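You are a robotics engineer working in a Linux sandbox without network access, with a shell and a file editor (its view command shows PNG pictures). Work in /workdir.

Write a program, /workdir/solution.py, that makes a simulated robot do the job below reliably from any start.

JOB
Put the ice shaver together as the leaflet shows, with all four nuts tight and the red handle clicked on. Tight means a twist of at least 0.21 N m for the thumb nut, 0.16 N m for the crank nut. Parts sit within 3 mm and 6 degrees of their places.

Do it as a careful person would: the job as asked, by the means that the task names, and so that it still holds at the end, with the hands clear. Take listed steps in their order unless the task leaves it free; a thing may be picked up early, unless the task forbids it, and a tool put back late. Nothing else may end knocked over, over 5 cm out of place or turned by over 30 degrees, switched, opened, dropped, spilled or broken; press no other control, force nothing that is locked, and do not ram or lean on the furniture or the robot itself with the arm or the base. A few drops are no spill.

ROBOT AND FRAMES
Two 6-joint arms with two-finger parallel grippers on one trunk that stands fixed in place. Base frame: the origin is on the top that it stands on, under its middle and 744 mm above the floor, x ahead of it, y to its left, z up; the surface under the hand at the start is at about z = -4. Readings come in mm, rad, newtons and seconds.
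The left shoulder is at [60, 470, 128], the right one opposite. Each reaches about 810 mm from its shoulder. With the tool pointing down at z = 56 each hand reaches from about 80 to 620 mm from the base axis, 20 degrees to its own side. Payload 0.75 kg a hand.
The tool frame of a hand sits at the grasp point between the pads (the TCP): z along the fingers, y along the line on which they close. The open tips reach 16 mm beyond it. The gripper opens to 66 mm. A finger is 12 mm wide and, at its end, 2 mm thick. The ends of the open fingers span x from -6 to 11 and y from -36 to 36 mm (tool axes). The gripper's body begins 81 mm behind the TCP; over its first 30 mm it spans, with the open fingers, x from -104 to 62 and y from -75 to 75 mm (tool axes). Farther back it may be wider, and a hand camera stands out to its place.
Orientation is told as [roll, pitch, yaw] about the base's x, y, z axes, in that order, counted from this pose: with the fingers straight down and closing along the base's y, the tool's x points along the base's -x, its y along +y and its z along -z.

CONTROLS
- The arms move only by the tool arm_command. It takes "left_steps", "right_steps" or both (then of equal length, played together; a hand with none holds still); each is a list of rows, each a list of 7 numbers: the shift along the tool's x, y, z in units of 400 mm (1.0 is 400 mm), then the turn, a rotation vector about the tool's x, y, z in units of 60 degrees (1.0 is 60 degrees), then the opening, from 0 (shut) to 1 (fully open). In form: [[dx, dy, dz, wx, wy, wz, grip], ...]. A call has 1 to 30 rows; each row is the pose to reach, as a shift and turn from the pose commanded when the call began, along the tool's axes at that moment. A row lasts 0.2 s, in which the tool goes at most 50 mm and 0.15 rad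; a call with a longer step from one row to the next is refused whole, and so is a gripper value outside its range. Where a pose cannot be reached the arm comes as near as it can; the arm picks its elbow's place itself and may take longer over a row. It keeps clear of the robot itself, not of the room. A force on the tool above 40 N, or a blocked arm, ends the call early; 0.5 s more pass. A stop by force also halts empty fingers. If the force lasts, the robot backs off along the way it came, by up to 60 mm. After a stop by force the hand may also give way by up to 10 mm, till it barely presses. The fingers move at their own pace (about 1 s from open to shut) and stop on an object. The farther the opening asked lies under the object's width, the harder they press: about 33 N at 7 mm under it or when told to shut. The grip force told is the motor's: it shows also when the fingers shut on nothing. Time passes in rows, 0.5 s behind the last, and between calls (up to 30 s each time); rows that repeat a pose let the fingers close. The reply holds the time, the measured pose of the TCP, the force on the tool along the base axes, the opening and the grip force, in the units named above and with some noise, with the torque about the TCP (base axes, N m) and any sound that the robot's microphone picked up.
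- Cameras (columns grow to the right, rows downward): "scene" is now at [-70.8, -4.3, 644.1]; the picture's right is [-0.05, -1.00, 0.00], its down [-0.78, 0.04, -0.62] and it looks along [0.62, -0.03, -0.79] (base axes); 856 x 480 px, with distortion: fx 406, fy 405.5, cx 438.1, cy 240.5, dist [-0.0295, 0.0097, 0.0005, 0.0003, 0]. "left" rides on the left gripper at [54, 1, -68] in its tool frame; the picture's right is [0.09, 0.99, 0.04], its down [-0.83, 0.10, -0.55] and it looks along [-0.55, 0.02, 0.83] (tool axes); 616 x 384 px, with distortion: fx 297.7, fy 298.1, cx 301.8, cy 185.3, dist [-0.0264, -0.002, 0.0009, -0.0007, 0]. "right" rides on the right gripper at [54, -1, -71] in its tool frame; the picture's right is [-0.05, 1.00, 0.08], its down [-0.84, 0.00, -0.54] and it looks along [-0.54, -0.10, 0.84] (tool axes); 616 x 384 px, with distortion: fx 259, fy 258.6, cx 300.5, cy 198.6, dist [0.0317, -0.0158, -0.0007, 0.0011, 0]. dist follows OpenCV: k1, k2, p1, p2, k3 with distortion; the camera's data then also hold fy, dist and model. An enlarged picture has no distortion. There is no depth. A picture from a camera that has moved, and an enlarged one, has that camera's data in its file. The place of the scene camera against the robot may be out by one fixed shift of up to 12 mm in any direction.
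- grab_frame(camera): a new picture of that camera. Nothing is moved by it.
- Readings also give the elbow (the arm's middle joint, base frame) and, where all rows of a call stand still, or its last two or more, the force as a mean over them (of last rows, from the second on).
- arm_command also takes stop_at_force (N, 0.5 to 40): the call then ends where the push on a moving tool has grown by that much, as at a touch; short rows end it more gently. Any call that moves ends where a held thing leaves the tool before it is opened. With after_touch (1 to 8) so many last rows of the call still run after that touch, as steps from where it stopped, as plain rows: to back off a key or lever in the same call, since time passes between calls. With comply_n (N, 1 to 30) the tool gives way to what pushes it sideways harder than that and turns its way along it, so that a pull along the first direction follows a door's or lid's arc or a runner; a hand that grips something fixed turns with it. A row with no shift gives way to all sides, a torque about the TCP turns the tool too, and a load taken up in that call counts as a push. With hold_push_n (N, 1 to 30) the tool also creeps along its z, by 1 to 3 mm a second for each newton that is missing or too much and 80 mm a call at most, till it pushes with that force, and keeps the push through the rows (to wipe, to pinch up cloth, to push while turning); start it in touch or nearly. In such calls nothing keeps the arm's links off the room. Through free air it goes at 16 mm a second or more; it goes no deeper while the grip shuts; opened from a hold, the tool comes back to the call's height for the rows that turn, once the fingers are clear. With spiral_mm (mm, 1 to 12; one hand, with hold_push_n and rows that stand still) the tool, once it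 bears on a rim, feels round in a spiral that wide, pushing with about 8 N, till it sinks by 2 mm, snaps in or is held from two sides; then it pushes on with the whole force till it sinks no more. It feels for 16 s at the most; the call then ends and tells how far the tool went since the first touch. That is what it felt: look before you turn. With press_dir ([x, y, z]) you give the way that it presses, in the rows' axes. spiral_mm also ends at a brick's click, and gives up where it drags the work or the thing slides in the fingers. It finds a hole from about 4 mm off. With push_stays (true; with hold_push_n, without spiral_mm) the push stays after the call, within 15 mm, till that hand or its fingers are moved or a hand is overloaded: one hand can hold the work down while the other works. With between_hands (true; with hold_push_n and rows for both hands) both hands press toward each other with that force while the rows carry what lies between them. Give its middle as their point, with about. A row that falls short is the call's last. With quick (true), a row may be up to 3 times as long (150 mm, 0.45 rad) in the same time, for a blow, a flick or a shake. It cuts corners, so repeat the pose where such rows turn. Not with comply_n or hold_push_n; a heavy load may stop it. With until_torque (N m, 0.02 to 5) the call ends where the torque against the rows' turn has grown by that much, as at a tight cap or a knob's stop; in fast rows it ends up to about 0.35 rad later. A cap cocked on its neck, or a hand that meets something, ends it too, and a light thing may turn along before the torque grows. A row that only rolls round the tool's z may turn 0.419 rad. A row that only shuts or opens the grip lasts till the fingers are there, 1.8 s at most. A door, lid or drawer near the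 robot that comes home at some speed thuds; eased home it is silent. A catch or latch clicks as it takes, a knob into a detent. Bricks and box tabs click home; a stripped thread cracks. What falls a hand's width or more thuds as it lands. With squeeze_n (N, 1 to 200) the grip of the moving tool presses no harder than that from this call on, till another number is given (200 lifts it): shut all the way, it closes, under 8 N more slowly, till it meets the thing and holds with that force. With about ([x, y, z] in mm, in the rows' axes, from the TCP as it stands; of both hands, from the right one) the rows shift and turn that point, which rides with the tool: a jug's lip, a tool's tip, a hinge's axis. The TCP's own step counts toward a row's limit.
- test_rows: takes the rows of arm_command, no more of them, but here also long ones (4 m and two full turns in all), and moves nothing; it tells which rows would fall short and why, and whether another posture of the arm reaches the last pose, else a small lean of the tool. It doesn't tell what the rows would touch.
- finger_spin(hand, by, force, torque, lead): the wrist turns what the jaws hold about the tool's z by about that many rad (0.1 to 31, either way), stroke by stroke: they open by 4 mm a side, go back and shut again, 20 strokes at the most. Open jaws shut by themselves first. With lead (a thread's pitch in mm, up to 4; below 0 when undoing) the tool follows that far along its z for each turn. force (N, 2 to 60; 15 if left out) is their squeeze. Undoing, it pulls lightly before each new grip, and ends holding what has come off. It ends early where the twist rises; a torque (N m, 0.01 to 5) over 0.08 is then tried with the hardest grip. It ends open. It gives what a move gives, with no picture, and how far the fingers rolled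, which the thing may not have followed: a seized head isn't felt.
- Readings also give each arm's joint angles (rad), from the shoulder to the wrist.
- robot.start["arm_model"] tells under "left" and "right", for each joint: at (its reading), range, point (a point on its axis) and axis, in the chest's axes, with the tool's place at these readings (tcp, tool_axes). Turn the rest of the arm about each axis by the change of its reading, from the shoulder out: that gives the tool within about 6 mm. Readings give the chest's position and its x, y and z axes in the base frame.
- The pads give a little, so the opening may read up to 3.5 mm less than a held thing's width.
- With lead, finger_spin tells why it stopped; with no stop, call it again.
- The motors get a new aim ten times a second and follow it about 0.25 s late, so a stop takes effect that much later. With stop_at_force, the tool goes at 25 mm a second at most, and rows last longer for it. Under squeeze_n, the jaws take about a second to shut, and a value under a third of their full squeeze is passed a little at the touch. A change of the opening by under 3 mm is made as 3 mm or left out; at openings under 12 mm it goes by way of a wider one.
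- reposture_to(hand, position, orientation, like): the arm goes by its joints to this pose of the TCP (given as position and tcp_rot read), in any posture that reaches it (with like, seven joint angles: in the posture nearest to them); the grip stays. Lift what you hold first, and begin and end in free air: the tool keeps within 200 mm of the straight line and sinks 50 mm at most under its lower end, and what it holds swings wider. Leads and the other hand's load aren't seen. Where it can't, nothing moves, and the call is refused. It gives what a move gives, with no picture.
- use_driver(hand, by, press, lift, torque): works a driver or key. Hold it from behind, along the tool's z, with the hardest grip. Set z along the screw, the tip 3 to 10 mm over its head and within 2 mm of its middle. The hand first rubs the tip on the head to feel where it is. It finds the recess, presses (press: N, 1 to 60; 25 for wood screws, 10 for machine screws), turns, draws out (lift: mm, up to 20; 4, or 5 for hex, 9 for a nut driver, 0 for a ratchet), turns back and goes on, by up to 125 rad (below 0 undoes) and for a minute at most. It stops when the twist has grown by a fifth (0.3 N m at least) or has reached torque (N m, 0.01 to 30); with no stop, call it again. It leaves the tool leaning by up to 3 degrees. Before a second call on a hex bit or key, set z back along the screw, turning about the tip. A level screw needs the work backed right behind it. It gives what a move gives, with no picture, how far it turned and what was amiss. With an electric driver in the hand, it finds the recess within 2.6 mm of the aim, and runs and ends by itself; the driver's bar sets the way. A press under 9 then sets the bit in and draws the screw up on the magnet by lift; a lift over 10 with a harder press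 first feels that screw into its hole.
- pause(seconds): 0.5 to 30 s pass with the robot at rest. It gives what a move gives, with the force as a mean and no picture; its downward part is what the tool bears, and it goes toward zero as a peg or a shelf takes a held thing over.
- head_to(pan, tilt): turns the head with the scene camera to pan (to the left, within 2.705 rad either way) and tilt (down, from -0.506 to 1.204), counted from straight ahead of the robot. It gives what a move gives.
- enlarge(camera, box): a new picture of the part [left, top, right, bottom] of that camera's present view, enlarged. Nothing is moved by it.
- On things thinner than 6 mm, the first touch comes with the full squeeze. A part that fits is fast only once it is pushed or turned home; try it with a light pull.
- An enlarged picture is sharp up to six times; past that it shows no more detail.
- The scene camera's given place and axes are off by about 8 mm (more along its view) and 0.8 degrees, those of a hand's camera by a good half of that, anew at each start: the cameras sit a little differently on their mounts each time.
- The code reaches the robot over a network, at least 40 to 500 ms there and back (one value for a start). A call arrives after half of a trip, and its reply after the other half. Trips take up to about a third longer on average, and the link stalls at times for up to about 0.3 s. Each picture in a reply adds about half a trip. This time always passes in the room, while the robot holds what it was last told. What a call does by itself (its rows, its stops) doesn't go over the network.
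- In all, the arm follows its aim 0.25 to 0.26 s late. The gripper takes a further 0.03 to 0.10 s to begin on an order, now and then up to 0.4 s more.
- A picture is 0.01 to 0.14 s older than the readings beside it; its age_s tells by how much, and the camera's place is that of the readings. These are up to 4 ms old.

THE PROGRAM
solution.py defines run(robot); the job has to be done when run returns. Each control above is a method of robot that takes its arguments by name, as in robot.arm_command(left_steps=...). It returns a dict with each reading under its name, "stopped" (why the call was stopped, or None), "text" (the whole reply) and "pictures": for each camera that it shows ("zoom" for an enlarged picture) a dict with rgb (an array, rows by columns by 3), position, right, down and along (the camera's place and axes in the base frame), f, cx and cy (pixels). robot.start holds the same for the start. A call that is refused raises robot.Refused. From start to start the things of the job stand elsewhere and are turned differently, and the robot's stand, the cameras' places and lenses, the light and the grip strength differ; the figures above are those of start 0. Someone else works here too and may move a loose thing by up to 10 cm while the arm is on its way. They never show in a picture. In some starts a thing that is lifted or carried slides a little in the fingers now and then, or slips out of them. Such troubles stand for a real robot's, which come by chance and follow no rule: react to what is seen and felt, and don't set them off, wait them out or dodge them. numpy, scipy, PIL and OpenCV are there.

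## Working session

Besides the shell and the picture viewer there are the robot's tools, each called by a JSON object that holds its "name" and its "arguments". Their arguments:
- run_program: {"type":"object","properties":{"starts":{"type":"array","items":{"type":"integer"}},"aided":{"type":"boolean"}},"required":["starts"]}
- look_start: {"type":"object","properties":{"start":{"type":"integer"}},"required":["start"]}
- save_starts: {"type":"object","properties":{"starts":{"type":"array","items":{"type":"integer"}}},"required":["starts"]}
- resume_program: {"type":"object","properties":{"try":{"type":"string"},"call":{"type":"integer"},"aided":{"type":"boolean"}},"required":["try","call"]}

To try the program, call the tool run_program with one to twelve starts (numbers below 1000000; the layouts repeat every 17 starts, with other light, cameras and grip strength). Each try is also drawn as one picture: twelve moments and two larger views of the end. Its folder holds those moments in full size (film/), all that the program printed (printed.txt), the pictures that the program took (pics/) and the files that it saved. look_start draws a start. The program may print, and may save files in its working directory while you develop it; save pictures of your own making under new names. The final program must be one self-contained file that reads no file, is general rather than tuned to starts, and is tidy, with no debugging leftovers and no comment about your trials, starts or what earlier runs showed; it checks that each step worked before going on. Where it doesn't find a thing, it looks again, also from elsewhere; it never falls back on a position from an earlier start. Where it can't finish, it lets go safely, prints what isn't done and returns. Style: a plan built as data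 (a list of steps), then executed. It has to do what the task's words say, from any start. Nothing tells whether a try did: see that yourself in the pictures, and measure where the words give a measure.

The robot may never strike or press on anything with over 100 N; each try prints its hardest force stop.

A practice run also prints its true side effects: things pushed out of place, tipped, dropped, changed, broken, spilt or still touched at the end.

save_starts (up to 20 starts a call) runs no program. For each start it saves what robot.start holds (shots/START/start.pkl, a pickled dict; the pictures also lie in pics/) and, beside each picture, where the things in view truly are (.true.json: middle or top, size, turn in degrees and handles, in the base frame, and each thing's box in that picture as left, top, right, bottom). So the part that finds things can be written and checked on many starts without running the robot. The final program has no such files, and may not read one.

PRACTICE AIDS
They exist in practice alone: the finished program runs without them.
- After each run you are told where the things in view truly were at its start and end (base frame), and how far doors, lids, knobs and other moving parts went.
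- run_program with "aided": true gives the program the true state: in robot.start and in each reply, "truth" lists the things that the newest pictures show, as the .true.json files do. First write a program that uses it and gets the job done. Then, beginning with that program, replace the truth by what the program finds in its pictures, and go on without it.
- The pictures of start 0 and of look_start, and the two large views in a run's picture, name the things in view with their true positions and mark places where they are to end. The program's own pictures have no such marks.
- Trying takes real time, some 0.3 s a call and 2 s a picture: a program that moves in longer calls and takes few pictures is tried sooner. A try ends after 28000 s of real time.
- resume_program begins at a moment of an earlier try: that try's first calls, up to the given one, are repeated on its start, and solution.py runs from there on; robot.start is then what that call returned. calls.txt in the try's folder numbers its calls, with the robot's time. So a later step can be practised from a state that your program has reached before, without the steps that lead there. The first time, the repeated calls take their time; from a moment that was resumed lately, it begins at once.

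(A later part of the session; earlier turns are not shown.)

```bash
cd /workdir && cat src/40_arms* src/50_bench*
```

```text
# ---------------------------------------------------------------- arms

class Trouble(Exception):
    """Something did not go as planned."""


class Camera(Frame):
    def __init__(self, robot, name, T, parent=None):
        super().__init__(T, parent)
        self.robot, self.name = robot, name
        self.picture = robot.start["pictures"][name]
        self.lens = View(self.picture, self)

    def wide(self):
        self.picture = self.robot.grab_frame(camera=self.name)["pictures"][self.name]
        return View(self.picture, self)

    def close(self, centre, half):
        """An enlarged view that spans about half (mm, across and down) to each side of a point."""
        limits = self.lens.limits
        half = np.clip(np.divide(half, self.lens.pixel_size(centre)), 20, limits / 2)
        middle = np.clip(self.lens.project(centre), half, limits - half)
        reply = self.robot.enlarge(camera=self.name, box=np.r_[middle - half, middle + half].round().tolist())
        self.picture = reply["pictures"]["zoom"]
        return View(self.picture, self)


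class Linkage:
    """An arm's joints: swing, lean of the upper arm, elbow bend, forearm roll, wrist bend and tool roll."""

    AXES = np.eye(3)[[2, 1, 1, 2, 1, 2]]
    LOW = np.array([-2.9, -1.5, 0.25, -2.0, 0.25, -2.98])
    HIGH = np.array([2.9, 1.37, 2.8, 2.0, 2.15, 2.98])
    SOFTNESS = np.array([0, 2.1, 2.0, 10, 10, 0]) / 1000

    def __init__(self, start, side):
        model = start["arm_model"][side]
        shoulder, elbow, wrist = np.array(model["point"], float)[[1, 3, 5]]
        self.shoulder = shoulder + start["chest position"]
        self.upper, self.fore, self.tool = norm(elbow - shoulder), norm(wrist - elbow), norm(model["tcp"] - wrist)

    def frames(self, q):
        """The tool's pose, and a point on each joint's axis with that axis."""
        p, R, points, axes = self.shoulder, np.eye(3), [], []
        for axis, angle, length in zip(self.AXES, q, (0, self.upper, self.fore, 0, self.tool, 0)):
            points.append(p)
            axes.append(R @ axis)
            R = R @ turn(axis * angle)
            p = p + length * R[:, 2]
        return pose(p, R), np.array(points), np.array(axes)

    def forward(self, q):
        return self.frames(q)[0]

    def joints(self, T):
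        d = T[:3, 3] - self.tool * T[:3, 2] - self.shoulder
        bend = np.arccos(np.clip((d @ d - self.upper ** 2 - self.fore ** 2) / (2 * self.upper * self.fore), -1, 1))
        swing = np.arctan2(d[1], d[0])
        lean = np.arctan2(norm(d[:2]), d[2]) - np.arctan2(self.fore * np.sin(bend), self.upper + self.fore * np.cos(bend))
        R = (turn(UP * swing) @ turn((0, lean + bend, 0))).T @ T[:3, :3]
        return np.array([swing, lean, bend, np.arctan2(R[1, 2], R[0, 2]), lean_of(R), np.arctan2(R[2, 1], -R[2, 0])])

    def allows(self, q):
        """Whether the joints are within range, with the elbow not stuck out past the side of the bench."""
        outward = self.upper * np.sin(q[1]) * np.sin(q[0]) * np.sign(self.shoulder[1])
        return bool(((q > self.LOW) & (q < self.HIGH)).all()) and outward < 45

    def spine(self, q):
        """Points along the middle of the upper arm and the forearm."""
        points = self.frames(q)[1]
        return np.vstack([np.linspace(points[1], points[2], 8), np.linspace(points[2], points[3], 10)])

    def loads(self, q):
        """The torque of the arm's own weight at each joint (N m)."""
        _, points, axes = self.frames(q)
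        masses = ((2, (points[1] + points[2]) / 2, 0.8), (3, (points[2] + 2 * points[3]) / 3, 0.75),
                  (5, (points[4] + points[5]) / 2, 0.9))
        across = np.cross(axes, UP)
        return 9.81e-3 * sum(kg * ((at - points) * across).sum(1) * (np.arange(6) < n) for n, at, kg in masses)

    def stiction(self, q):
        """How far each moving joint trails its aim."""
        return np.array([4.0, 2 + 1.3 * self.loads(q)[1], 10.0, 2.4, 4.0, 5.2]) / 1000

    def command(self, q):
        """The pose to ask for, so that the arm sags to the joints q."""
        return self.forward(q - self.SOFTNESS * self.loads(q))


FINGERTIP = np.array([3.0, 0.0, 15.5])
OPEN = 66.0
LINK = 45.0
FINGER = np.vstack([box((-3, 9), (-0.5, 2.5), (16.3,)), box((-30, 24), (4, 34), (-60,))])
PALM = [box((-30, 24), (-76, 76), (-112, -79)), box((-30, 24), (-62, 62), (-81, -60)),
        box((-105, 20), (-28, 28), (-140, -80)), box((-35, 35), (-38, 38), (-235, -110))]
LENS = box((38, 68), (-15, 15), (-100, -56))


def finger_shape(side):
    shape = Shape().block(FINGER * (1, side, 1))
    outer, far, near = np.array([(8, 1.5, 15.5), (-1.87, -0.15, 15.5), (8, -0.05, 15.5)])
    for ends in ((outer, outer + (6.97, 15.26, -35)), (far, far + (-18.2, 5.05, -50)), (far, near), (near, outer)):
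        shape.line(*np.multiply(ends, (1, side, 1)))
    return shape


def cloud(corners, gap):
    """Points that fill a convex solid, about gap apart."""
    share = np.linspace(0, 1, 25)[:, None, None, None]
    points = np.vstack([corners, (corners[:, None] * share + corners * (1 - share)).reshape(-1, 3)])
    return points[np.unique((points // gap), axis=0, return_index=True)[1]]


FINGER_POINTS = cloud(FINGER, 5)
PALM_POINTS = np.vstack([cloud(corners, 14) for corners in PALM + [LENS]])


def gripper_points(opening):
    finger = FINGER_POINTS + (0, opening / 2, 0)
    return np.vstack([finger, finger * (1, -1, 1), PALM_POINTS])


class Hand(Frame):
    """An arm with its gripper, at its true pose: the readings, put right by errors that are learnt from pictures."""

    OFFSETS, SAG, TOOL, STAND, DRIFT, SCALE = *(slice(k, k + 6) for k in range(0, 30, 6)), 30
    SPREAD = np.r_[[0.045] * 6, 1e-4, 0.008, 0.008, 0.03, 0.03, 1e-4, [3] * 3, [0.015] * 3, [8] * 3, [0.015] * 3,
                   [0.7] * 3, [0.003] * 3, 0.025]
    PLAY = np.diag(np.r_[[0.25] * 3, [0.001] * 3] ** 2)

    def __init__(self, robot, side, head):
        super().__init__(np.eye(4))
        self.robot, self.side, self.head = robot, side, head
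        self.linkage = Linkage(robot.start, side)
        self.errors, self.covariance = np.zeros(len(self.SPREAD)), np.diag(self.SPREAD ** 2)
        self.mount = inverse(self.told(robot.start)) @ camera_pose(robot.start["pictures"][side])
        self.camera = Camera(robot, side, self.mount.copy(), self)
        self.fingers = [Body(finger_shape(sign), np.eye(4), parent=self) for sign in (1, -1)]
        palm = Shape()
        for corners in PALM:
            palm.block(corners)
        self.forearm = Body(Shape().solid(LINK, -self.linkage.fore, 30), np.eye(4), parent=self)
        self.bodies = self.fingers + [Body(shape, np.eye(4), parent=self) for shape in (palm, Shape().block(LENS))]
        self.bodies.append(self.forearm)
        self.q = self.aim = self.linkage.joints(self.told(robot.start))
        self.opening, self.held, self.aim_known = OPEN, None, True
        self.read(robot.start)

    def told(self, reply):
        return pose(reply[self.side + "_position"], Rotation.from_euler("xyz", reply[self.side + "_tcp_rot"]).as_matrix() @ DOWN)

    def read(self, reply):
        self.reply = reply
        self.width = reply[self.side + "_grip_width"]
        self.force, self.torque = (np.array(reply[self.side + name], float) for name in ("_wrist_force", "_torque"))
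        for finger, sign in zip(self.fingers, (1, -1)):
            finger.T = pose((0, sign * self.width / 2, 0))
        self.moved_to(self.told(reply))

    def moved_to(self, told):
        q = self.linkage.joints(told)
        kept = np.ones(len(self.errors))
        kept[self.DRIFT] = np.exp(-norm(q - self.q) / 0.6)
        self.errors *= kept
        self.covariance = self.covariance * np.outer(kept, kept) + np.diag((1 - kept ** 2) * self.SPREAD ** 2)
        self.q, self.T = q, self.predict(q, self.errors)
        self.forearm.T = pose(-UP * self.linkage.tool, turn(-UP * q[5]) @ turn((0, -q[4], 0)))

    def predict(self, q, errors):
        arm = self.linkage.forward(q + errors[self.OFFSETS] + errors[self.SAG] * self.linkage.loads(q))
        T = step_pose(errors[self.STAND]) @ arm @ step_pose(errors[self.TOOL] + errors[self.DRIFT])
        T[:3, 3] += errors[self.SCALE] * (carry(T, self.camera.T[:3, 3]) - self.head.p)
        return T

    def joints_for(self, T):
        """The joint readings at which the tool truly has this pose."""
        errors, T = self.errors, T.copy()
        T[:3, 3] -= errors[self.SCALE] / (1 + errors[self.SCALE]) * (carry(T, self.camera.T[:3, 3]) - self.head.p)
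        arm = inverse(step_pose(errors[self.STAND])) @ T @ inverse(step_pose(errors[self.TOOL] + errors[self.DRIFT]))
        q = level = self.linkage.joints(arm) - errors[self.OFFSETS]
        for _ in range(2):
            q = level - errors[self.SAG] * self.linkage.loads(q)
        return q

    def belief(self):
        """This hand as a loose frame for a fit."""
        self.rates = np.stack([step_between(self.T, self.predict(self.q, self.errors + nudge)) / 1e-5
                               for nudge in np.eye(len(self.errors)) * 1e-5], 1)
        return Loose(self, self.rates @ self.covariance @ self.rates.T + self.PLAY)

    def learn(self, belief):
        """Takes in where a fit has put this hand."""
        gain = self.covariance @ self.rates.T @ belief.weight
        self.errors = self.errors + gain @ step_between(belief.mean, self.T)
        self.covariance = self.covariance - gain @ (np.linalg.inv(belief.weight) - belief.covariance) @ gain.T
        self.errors[self.DRIFT] += step_between(self.predict(self.q, self.errors), self.T)
        self.T = self.predict(self.q, self.errors)

    def view(self, centre=None, half=None):
        view = self.camera.wide() if centre is None else self.camera.close(centre, half)
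        self.moved_to(camera_pose(self.camera.picture) @ inverse(self.mount))
        return view

    def send(self, aims, **options):
        """Plays joint aims as rows."""
        short, limits = [], (45, 0.4 if options.get("quick") else 0.14)
        for before, after in zip([self.aim] + aims, aims):
            step = step_between(self.linkage.command(before), self.linkage.command(after))
            short += list(np.linspace(before, after, int((norm(step.reshape(2, 3)) / limits).max()) + 2)[1:])
        for first in range(0, len(short), 20):
            origin, chunk = self.linkage.command(self.aim), short[first:first + 20]
            steps = np.array([step_between(origin, self.linkage.command(q)) for q in chunk])
            rows = np.c_[steps[:, :3] / 400, steps[:, 3:] / np.radians(60), np.full(len(chunk), self.opening / OPEN)]
            try:
                self.read(self.robot.arm_command(**{self.side + "_steps": rows.tolist()}, **options))
            except self.robot.Refused as refusal:
                raise Trouble(f"the {self.side} arm refused: {refusal}")
            stopped = self.reply["stopped"] or ("short by" in self.reply["text"] and "out of reach")
            if stopped:
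                self.aim, self.aim_known = self.q, False
                raise Trouble(f"the {self.side} arm stopped: {stopped}")
            self.aim = chunk[-1]

    def follow(self, path, **options):
        """Moves the joints along a path, with each aim led by as much as friction holds the joint back."""
        lead, extreme, aims = self.aim - self.q, self.q, []
        for q in path:
            stiction = self.linkage.stiction(q)
            way = np.sign(q - extreme) * (np.abs(q - extreme) > 0.15 * stiction)
            lead = np.where(way != 0, way * stiction, lead)
            extreme = np.where(way != 0, q, extreme)
            aims.append(q + lead)
        self.send(aims, **options)

    def straight(self, goal, pace, start=None):
        """A joint path along a straight line, pace (mm) to a row."""
        start = self.T if start is None else start
        step = step_between(start, goal)
        count = int(max(norm(step[:3]) / pace, norm(step[3:]) / 0.09)) + 1
        return [self.joints_for(start @ step_pose(step * (k + 1) / count)) for k in range(count)]

    def swing(self, start, end):
        """A path on which all joints turn evenly."""
        poses = [self.linkage.forward(q) for q in np.linspace(start, end, 9)]
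        steps = np.array([step_between(a, b) for a, b in zip(poses, poses[1:])])
        count = int(8 * max(norm(steps[:, :3]).max() / 28, norm(steps[:, 3:]).max() / 0.1)) + 1
        return list(np.linspace(start, end, count + 1)[1:])

    def go(self, path):
        if not self.linkage.allows(path[-1]):
            raise Trouble(f"the {self.side} arm does not reach there")
        self.follow(path)

    def line_to(self, goal, pace=12.0):
        self.go(self.straight(goal, pace))

    def glide(self, goal, pace=10.0):
        """A slow move in free air, whose end also shows how far the robot's aim is from where it was believed."""
        start, path = self.q, self.straight(goal, pace)
        self.go(path)
        moved = np.abs(self.q - start) > 0.6 * self.linkage.stiction(start)
        self.aim = self.aim + 0.3 * moved * np.clip(self.q - path[-1], -0.012, 0.012)

    def rise(self, height, pace=12.0):
        self.line_to(pose(UP * height) @ self.T, pace)

    def ease(self):
        """Stops pressing on whatever the hand touches."""
        self.send([self.q + 0.2 * np.clip(self.aim - self.q, -0.01, 0.01)])

    def wrist_for(self, q, goal, point):
        """The joints q with the wrist set so that a point of the tool lies plumb over its place in the goal pose."""
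        T = self.predict(q, self.errors)
        miss = np.r_[(carry(goal, point) - carry(T, point))[:2], turn_vector(goal @ inverse(T))[2]]
        told, points, axes = self.linkage.frames(q)
        rates = np.c_[np.cross(axes, carry(told, point) - points)[:, :2], axes[:, 2]][3:].T
        return q + np.r_[0, 0, 0, np.linalg.solve(rates, miss).clip(-0.05, 0.05)]

    def trim(self, goal, point, within=0.5):
        """Lines a point of the tool up with the goal by the wrist, while friction holds the large joints still."""
        for _ in range(4):
            if norm((carry(goal, point) - carry(self.T, point))[:2]) > within:
                aim = self.wrist_for(self.q, goal, point)
                aim += np.clip(aim - self.q, -0.001, 0.001)
                self.send([aim + (0, 0.006, 0, 0, 0, 0), aim])

    def lowered(self, goal, point, depth):
        """The aim that lowers a point of the tool by the shoulder alone, with the wrist keeping it over the goal."""
        shoulder = np.eye(6)[1]
        lean = depth / norm((carry(self.T, point) - self.linkage.shoulder)[:2])
        return self.wrist_for(self.q + shoulder * lean, goal, point) + shoulder * self.linkage.stiction(self.q)

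    def above(self, goal, point=FINGERTIP):
        return (carry(self.T, point) - carry(goal, point))[2]

    def dip(self, goal, point):
        """Lowers a trimmed tool the last few millimetres to the goal."""
        depth = max(self.above(goal, point), 0)
        self.send([self.lowered(goal, point, way) for way in np.linspace(0, depth, int(depth / 4) + 2)])

    def wiggle(self, goal, point, depth):
        """Circles and rocks the tool while it bears down lightly, so that a caught part finds its way."""
        aim, phase = self.lowered(goal, point, depth), np.arange(1, 19) * np.pi / 3
        swell = np.sin(phase / 6) ** 2
        self.send(list(aim + np.c_[np.zeros((18, 3)), 0.016 * np.cos(phase), 0.016 * np.sin(phase),
                                   0.05 * np.sin(1.5 * phase)] * np.sqrt(swell)[:, None]))

    def press(self, goal, point, force):
        """Presses straight down at the goal, with each joint led by as much as it gives under that force."""
        q = self.joints_for(goal)
        told, points, axes = self.linkage.frames(q)
        torques = np.cross(axes, carry(told, point) - points) @ UP * -force / 1000
        aim = q + self.linkage.SOFTNESS * torques + self.linkage.stiction(q) * (0, 0.6, 0.6, 0, 0, 0)
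        self.send([(self.aim + aim) / 2, aim, aim])

    def twisting(self):
        """The torque against a clockwise turn of the tool."""
        return -self.torque @ self.linkage.forward(self.q)[:3, 2]

    def grip(self, opening, squeeze=200):
        self.opening = float(np.clip(opening, 0, OPEN))
        self.send([self.aim], squeeze_n=squeeze)

    def take_aim(self):
        """After a stop the robot's own aim is unknown; a small move to and fro in free air shows it."""
        if not self.aim_known:
            start, lags = self.aim, []
            for aim in (start + 3 * self.linkage.stiction(start) * (1, -1, -1, -1, 1, 1), start):
                self.send(self.swing(self.aim, aim) + [aim])
                lags.append(self.aim - self.q)
            self.aim, self.aim_known = self.aim - np.mean(lags, 0), True


# ---------------------------------------------------------------- the bench

def is_coloured(rgb, name):
    hue, saturation, value = cv2.cvtColor(np.float32([[rgb]]) / 255, cv2.COLOR_RGB2HSV)[0, 0]
    return {
        None: True,
        "teal": 125 < hue < 215 and saturation > 0.25,
        "yellow": 22 < hue < 85 and saturation > 0.3,
        "red": abs(wrap(hue, 360)) < 25 and saturation > 0.45,
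        "pale": saturation < 0.38 and value > 0.3,
        "black": saturation < 0.45 and value < 0.42,
    }[name]


class Part(Body):
    def __init__(self, kind, T, size):
        super().__init__(SHAPES[kind], T, size)
        self.kind, self.looks = kind, LOOKS[kind]

    def looks_right(self, view):
        radius, height = self.looks.patch
        return is_coloured(view.colour(self.to_world(circle(12) * radius + UP * height)), self.looks.colour)

    def gap(self, points):
        return self.size * self.shape.distance(self.to_own(points)).min()

    def overlaps(self, other):
        return (norm(self.p - other.p) < 15 or self.gap(other.to_world(other.shape.corners)) < -1.5
                or other.gap(self.to_world(self.shape.corners)) < -1.5)

    def sliding(self, spread, lift=0.05):
        """This part as a loose frame that stays on its face."""
        return Loose(self, [spread, spread, lift, 1e-4, 1e-4, spread / 50 if self.looks.period else 1e-4])


class Bench:
    """What is known of the table and of the parts on it, in the frame of the levelled scene camera."""

    GAZE = {"pan": -0.17, "tilt": 0.94}
    AREA = np.array([(90, -620), (600, 460)])
    PLAIN = 0.4

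    def __init__(self, robot):
        self.robot = robot
        self.head = Camera(robot, "scene", camera_pose(robot.start["pictures"]["scene"]))
        self.size, self.table = 1.0, -4.0
        self.base, self.parts = None, []

    def search(self, kind, views, area, size, level, hiders=()):
        """Places in an area at which the views show a part of this kind: (score, part), best first."""
        probe = Part(kind, np.eye(4), size)
        grid = 4.0 if probe.looks.period else 2.5
        yaws = np.radians(np.arange(0, probe.looks.period or 1, 6.0))
        counts = np.ceil((area[1] - area[0]) / 80)
        cell = (area[1] - area[0]) / counts
        peaks = []
        for index in np.ndindex(*counts.astype(int)):
            probe.T = upright((*(area[0] + cell * np.add(index, 0.5)), self.table + level * size))
            peaks += scan(best_view(views, probe.middle), probe, [probe], cell / 2, grid, yaws, 2)
        found = []
        for _, T in sorted(peaks, key=lambda peak: -peak[0])[:8 + 4 * probe.looks.count]:
            part = Part(kind, T, size)
            view = best_view(views, part.middle)
            fit([(view, [part], [part, *hiders])], [part.sliding(4, 4)], (5, 3, 2))
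            found.append((likeness([view], part, hiders) * (1.0 if part.looks_right(view) else 0.4), part))
        return sorted(found, key=lambda item: -item[0])

    def rescale(self, factor):
        """Grows the whole scene about the camera, which leaves its pictures as they are."""
        eye = self.head.p
        self.size *= factor
        self.table = eye[2] + factor * (self.table - eye[2])
        for part in self.parts:
            part.T[:3, 3] = eye + factor * (part.p - eye)
            part.size = self.size

    def level(self, views, told):
        """Fits the camera's lean and the parts' size, given that the parts stand on a level table."""
        for part in self.parts:
            ray = part.p - self.head.p
            part.T[:3, 3] += ray * (self.table + part.looks.level * self.size - part.p[2]) / ray[2]
        loose = [Loose(self.head, [25] * 3 + [0.015] * 3, told)] + [part.sliding(20, 0.3) for part in self.parts]
        fit([(view, self.parts, self.parts) for view in views], loose, (5, 3, 2, 1.5))
        shift = told[:3, 3] - self.head.p
        for frame in [self.head] + self.parts:
            frame.T[:3, 3] += shift
        table, self.table = self.table, self.table + shift[2]
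        self.rescale((table - told[2, 3]) / (self.table - told[2, 3]))

    def gather(self, kinds, views, hiders=()):
        """Adds the missing parts of these kinds, the plainest first."""
        found = []
        for kind in kinds:
            if self.missing(kind):
                found += self.search(kind, views, self.AREA, self.size, LOOKS[kind].level, [*self.parts, *hiders])
        for score, part in sorted(found, key=lambda item: -item[0]):
            if score > self.PLAIN and self.missing(part.kind) and not any(part.overlaps(other) for other in self.parts):
                self.parts.append(part)
                note(score < 0.5 or hiders, "found", part.kind, score, part.p)

    def missing(self, kind):
        return LOOKS[kind].count - sum(part.kind == kind for part in self.parts)

    def fitted(self, kind):
        return next(part for part in self.shaver() if part.kind == kind)

    def shaver(self):
        return [part for part in self.parts if self.base in part.chain()]

    def loose(self):
        return [part for part in self.parts if part.parent is None and part is not self.base]

    def tiles(self):
        return [self.head.close(np.array([x, y, 0.0]), (230, 130)) for x in (140, 300, 480) for y in (250, -70, -390)]

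    def survey(self):
        self.robot.head_to(**self.GAZE)
        self.head.wide()
        told = camera_pose(self.head.picture)
        self.head.T, self.parts = told.copy(), []
        views = self.tiles()
        middle = np.array([(200, -240), (480, 80)])
        _, base = max((self.search("base", views, middle, size, 0)[0] for size in (0.95, 1.0, 1.06)), key=lambda item: item[0])
        base.T = upright(base.p, wrap(yaw_of(base.T) + np.pi / 2, 2 * np.pi / 3) - np.pi / 2)
        self.base, self.parts, self.size = base, [base], base.size
        self.level(views, told)
        for kinds in (["deck", "head", "disc", "chamber"], list(LOOKS), list(LOOKS)):
            self.gather(kinds, views)
            self.level(views, told)

    def find_shaver(self, views, hiders):
        """Finds the base again, with all that is on it."""
        base, tries = self.base, []
        start, area = base.T, base.p[:2] + [[-140], [140]]
        for place in [base.p] + [part.p for _, part in self.search("base", views, area, self.size, 0, hiders)[:2]]:
            base.T = upright((*place[:2], start[2, 3]), yaw_of(start))
            sights = [(best_view(views, base.middle), self.shaver(), self.shaver() + hiders)]
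            move, = likeliest(sights, base.T, [span(6, 2), span(6, 2), 0, 0, 0, span(1.05, 0.035)])
            base.T = move @ base.T
            tries.append((quality(fit(sights, [base.sliding(5)], (5, 3, 2, 1.5))), base.T))
        base.T = max(tries, key=lambda item: item[0])[1]
        note(norm(step_between(start, base.T) * DEG) > 2, "shaver", [round(t[0], 2) for t in tries], step_between(start, base.T) * DEG)

    def review(self, hiders):
        """Looks the table over again, and finds whatever is no longer where it was."""
        views = self.tiles()
        self.find_shaver(views, hiders)
        for part in self.loose():
            view, start = best_view(views, part.middle), part.T
            fit([(view, [part], self.parts + hiders)], [part.sliding(3)])
            if likeness([view], part, self.parts + hiders) < self.PLAIN:
                note(True, "gone", part.kind, likeness([view], part, self.parts + hiders), start[:3, 3])
                self.parts.remove(part)
        self.gather(list(LOOKS), views, hiders)

    def is_bare(self, spot):
        """Whether the table is free of anything around a spot."""
        view = self.head.close(spot, (140, 80))
        pixels = view.project(np.vstack([spot + circle(24) * radius for radius in (8, 16, 24, 32, 40)]))
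        if not view.inside(pixels).all():
            return False
        colours = view.smooth[tuple(pixels.astype(int).T[::-1])]
        return bool(np.percentile(norm(unit(colours) - unit(np.median(view.smooth, (0, 1)))), 97) < 0.08)


def best_view(views, point):
    return min(views, key=lambda view: (np.abs(view.project(point) - view.limits / 2) - view.limits / 2).max())
```

```bash
cd /workdir && cat src/60_cell*
```

```text
# ---------------------------------------------------------------- two hands at the bench

def tool_pose(tip, yaw, tilt):
    """The tool with its fingertips at tip, facing along yaw and pointing outward by tilt."""
    R = turn(UP * yaw) @ turn((0, -tilt, 0)) @ DOWN
    return pose(tip - R @ FINGERTIP, R)


def facing(T):
    """The yaw of a tool pose."""
    return np.arctan2(-T[0, 1], T[1, 1])


def raised(T, height):
    return pose(UP * height) @ T


class Cell:
    """Moves the hands about the bench, and keeps track of them and of the parts with all three cameras."""

    SEEN = 0.33

    def __init__(self, robot):
        self.bench = Bench(robot)
        self.right, self.left = self.hands = [Hand(robot, side, self.bench.head) for side in ("right", "left")]
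        self.post = Body(Shape().solid(55, -20, 75).solid(30, 0, 600, 0, (-15, 0)), np.eye(4))
        self.watcher = None

    def other(self, hand):
        return self.left if hand is self.right else self.right

    def sights(self, views, bodies=None):
        bodies = self.bench.parts if bodies is None else bodies
        everything = self.bench.parts + self.left.bodies + self.right.bodies
        lenses = {hand.camera: hand.bodies[2:] for hand in self.hands}
        return [(view, bodies, [body for body in everything if body not in lenses.get(view.camera, ())])
                for view in views]

    def seen(self, views, part):
        """How well each view bears a part out."""
        return np.array([likeness([view], part, hiders) for view, _, hiders in self.sights(views)])

    # room to move

    def clearance(self, hand, points, T, ignore=()):
        """How near the arm and the given points of the tool come to anything else when the tool is at T."""
        spine = hand.linkage.spine(hand.linkage.joints(T))
        P, girth = np.vstack([carry(T, points), spine]), np.repeat([0, LINK + 10], [len(points), len(spine)])
        least = 60.0
        for body in self.bench.parts + self.other(hand).bodies + [self.post]:
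            if body not in ignore and body.parent is not hand:
                near = norm(P - body.middle) - girth < body.shape.ball[1] * body.size + least
                if near.any():
                    least = min(least, (body.size * body.shape.distance(body.to_own(P[near])) - girth[near]).min())
        return least

    def within_reach(self, hand, T):
        """The pose, shifted toward or away from the shoulder as far as the arm needs to reach it."""
        inward = unit((hand.linkage.shoulder - T[:3, 3]) * (1, 1, 0))
        for shift in sorted(range(-120, 200, 5), key=abs):
            q = hand.joints_for(pose(inward * shift) @ T)
            if q[2] > 0.33 and hand.linkage.allows(q):
                return pose(inward * shift) @ T
        return T

    def lift(self, hand, height):
        hand.line_to(self.within_reach(hand, raised(hand.T, height)))

    def travel(self, hand, goal):
        """Takes the hand up, across and down to a pose, no higher than is needed to pass everything."""
        points = gripper_points(max(hand.width, hand.opening))
        if hand.held:
            points = np.vstack([points, carry(hand.held.T, hand.held.shape.points() * hand.held.size)])
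        routes = []
        for height in max(hand.p[2], goal[2, 3]) + np.arange(0, 260, 20):
            up, over = (self.within_reach(hand, raised(T, height - T[2, 3])) for T in (hand.T, goal))
            ends = hand.joints_for(up), hand.joints_for(over)
            across = hand.swing(*ends)
            poses = [hand.predict(q, hand.errors) for q in np.linspace(*ends, 2 * len(across))]
            room = min(self.clearance(hand, points, T) for T in poses) if hand.linkage.allows(ends[1]) else 0
            routes.append((room, up, across))
            if room > 18 or height > 340:
                break
        room, up, across = max(routes, key=lambda route: route[0])
        if room < 5:
            raise Trouble(f"the {hand.side} hand has no free way")
        if norm(up[:3, 3] - hand.p) > 3:
            hand.line_to(up, 25)
        hand.take_aim()
        hand.go(across)
        if norm(goal[:3, 3] - hand.p) > 6:
            hand.glide(goal, 18)

    def park(self, hand):
        if self.watcher is hand:
            self.watcher = None
        goal = pose(hand.linkage.shoulder + (180, 0, 130), DOWN)
        if norm(goal[:3, 3] - hand.p) > 30:
            self.travel(hand, goal)

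    def watch(self, hand):
        """Puts an idle hand where its camera sees the shaver from the side."""
        if self.watcher is hand:
            return
        base = self.bench.base.p
        way = base - hand.linkage.shoulder
        for aside, tilt in product(np.arange(0, 1.3, 0.15), (0.75, 0.55)):
            yaw = np.arctan2(way[1], way[0]) - aside * np.sign(way[1])
            goal = tool_pose(carry(upright(base, yaw), (-360 * tilt, 0, 185)), yaw, tilt)
            if hand.linkage.allows(hand.joints_for(raised(goal, 60))) and self.clearance(hand, gripper_points(OPEN), goal) > 35:
                self.travel(hand, goal)
                hand.grip(OPEN)
                self.watcher = hand
                self.localise(hand)
                return

    # learning the robot's errors

    def find_camera(self, hand):
        """Finds where the hand's camera truly sits, from how it sees the fingers."""
        sights = []
        for opening in (12, 38, OPEN):
            hand.grip(opening)
            sights.append((hand.view(), [Body(finger.shape, finger.T, parent=hand) for finger in hand.fingers], []))
        tries = []
        for move in likeliest(sights, hand.T, [span(9, 1.0), span(9, 1.0), span(9, 1.5), 0, 0, 0], 3):
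            hand.camera.T = inverse(move @ hand.T) @ hand.T @ hand.mount
            traces = fit(sights, [Loose(hand.camera, [5] * 3 + [0.008] * 3, hand.mount)], (5, 3, 2, 1.5))
            tries.append((quality(traces), hand.camera.T))
        hand.camera.T = max(tries, key=lambda item: item[0])[1]
        note(False, "camera", hand.side, [round(t[0], 2) for t in tries], step_between(hand.mount, hand.camera.T))

    def localise(self, hand):
        """Finds the hand's true pose from the parts that its camera sees. Tells whether that worked."""
        sights = self.sights([hand.view()], self.bench.shaver() + self.bench.loose())
        belief, tries = hand.belief(), []
        doubt = 3.2 * np.sqrt(np.diag(np.linalg.inv(belief.weight))[3:].max()) + 0.025
        ranges = [0, 0, 0, span(doubt, 0.011), span(doubt, 0.011), span(doubt / 2, 0.03)]
        for move in likeliest(sights, hand.camera.world(), ranges, 3 if doubt > 0.07 else 1):
            hand.T = inverse(move) @ belief.mean
            traces = fit(sights, [belief], (7, 5, 3, 2, 1.2))
            tries.append((quality(traces), hand.T, belief.covariance))
        score, hand.T, belief.covariance = max(tries, key=lambda item: item[0])
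        note(score < 0.5, "localise", hand.side, round(doubt, 3), score, step_between(belief.mean, hand.T) * DEG)
        if score < 0.42:
            hand.T = belief.mean
            return False
        hand.learn(belief)
        return True

    def calibrate(self, hand):
        """Learns the arm's errors by looking at the parts from several poses."""
        shoulder = hand.linkage.shoulder
        near = np.mean([part.p for part in self.bench.parts if abs(part.p[1] - shoulder[1]) < 350], 0)
        base, outward = self.bench.base.p, -np.sign(shoulder[1])
        looks = 0
        for target, back, height, yaw, tilt in 2 * ((near, 60, 200, 0.0, 0), (near, 30, 160, 1.1, 0), (near, 130, 160, 0.2, 0.2),
                                                    (base, 170, 200, 0.9, 0.35), (base, 150, 170, 0.3, 0.1)):
            if looks < 5:
                goal = tool_pose(carry(upright(target, yaw * outward), (-back, 0, height)), yaw * outward, tilt)
                self.travel(hand, self.within_reach(hand, goal))
                looks += self.localise(hand)
        self.park(hand)
        if looks < 3:
            raise Trouble(f"the {hand.side} camera does not show the parts")

    def get_bearings(self):
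        """Finds the parts and the robot's own errors; the arms' travel then gives the scene its true scale."""
        for hand in self.hands:
            self.park(hand)
            self.find_camera(hand)
        self.bench.survey()
        for hand in self.hands:
            self.calibrate(hand)
        stretch = 1 + np.average([hand.errors[Hand.SCALE] for hand in self.hands],
                                 weights=[1 / hand.covariance[Hand.SCALE, Hand.SCALE] for hand in self.hands])
        self.bench.rescale(1 / stretch)
        for hand in self.hands:
            hand.errors[Hand.SCALE] = (1 + hand.errors[Hand.SCALE]) / stretch - 1
            hand.T = hand.predict(hand.q, hand.errors)
        note(True, "size", self.bench.size * 100, "table", self.bench.table, "parts", len(self.bench.parts))

    # seeing

    def pictures(self, hand, focus):
        views = [hand.view(), self.bench.head.close(focus - UP * 10, (150, 85))]
        if self.watcher and norm((focus - self.bench.base.p)[:2]) < 110:
            views.append(self.watcher.view(focus - UP * 20, (140, 90)))
        return views

    def adjust(self, views, part, frame, spread, ranges=None, others=()):
        """Fits the hands that took the views, the shaver, and a frame that carries a part.

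        With ranges, the frame is first searched for that far about its believed pose.
        Returns how well each view then bears the part out.
        """
        hands = [hand for hand in self.hands if any(view.camera is hand.camera for view in views)]
        beliefs = [hand.belief() for hand in hands]
        loose = beliefs + [self.bench.base.sliding(1.0), *others]
        fit(self.sights(views, [other for other in self.bench.parts if other is not part]), loose, (7, 4, 2))
        if ranges:
            sights, start, world, tries = self.sights(views, [part]), frame.T, frame.world(), []
            for move in [np.eye(4)] + likeliest(sights, world, ranges, 3):
                frame.T = start @ inverse(world) @ move @ world
                guess = Loose(frame, spread)
                fit(sights, [guess], (5, 3, 2))
                tries.append(((self.seen(views, part).clip(0) ** 2).sum() * (1.0 if tries else 1.06), guess.mean, frame.T))
            _, mean, frame.T = max(tries, key=lambda item: item[0])
            note(norm(step_between(start, frame.T) * DEG) > 3, "search", part.kind, np.array([t[0] for t in tries]), step_between(start, frame.T) * DEG)
        else:
            mean = frame.T
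        loose.append(Loose(frame, spread, mean))
        traces = fit(self.sights(views), loose, (4, 2, 1.2))
        shown(views, traces, loose)
        for hand, belief in zip(hands, beliefs):
            hand.learn(belief)
        self.expect_near(views[1], part)
        return self.seen(views, part)

    def expect_near(self, view, part):
        """Makes sure that what is believed to stand about a part is still there."""
        (_, _, hiders), = self.sights([view])
        for group in [self.bench.shaver()] + [[other] for other in self.bench.loose() if other is not part]:
            found = [view.edges(body, hiders, 3.0) for body in group]
            scores = np.concatenate([view.agreement(pixels, normals, 1.2) for _, pixels, normals, _ in found])
            if len(scores) > 120 * len(group) and view.inside(view.project(group[-1].middle)) and scores.mean() < 0.17:
                raise Trouble(f"the {group[0].kind} is not where it was")

    def look_at(self, hand, part, search=False):
        """Measures a standing part against the hand that is about to take it."""
        spread = [2, 2, 1.5, 1e-4, 1e-4, 0.04 if part.looks.period else 1e-4]
        ranges = search and [span(12, 1.5), span(12, 1.5), span(9, 3), 0, 0, 0]
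        seen = self.adjust(self.pictures(hand, part.middle), part, part, spread, ranges)
        note(seen[0] < 0.42, "seen", part.kind, seen)
        if seen[0] < self.SEEN:
            raise Trouble(f"the {part.kind} is not where it was")
```

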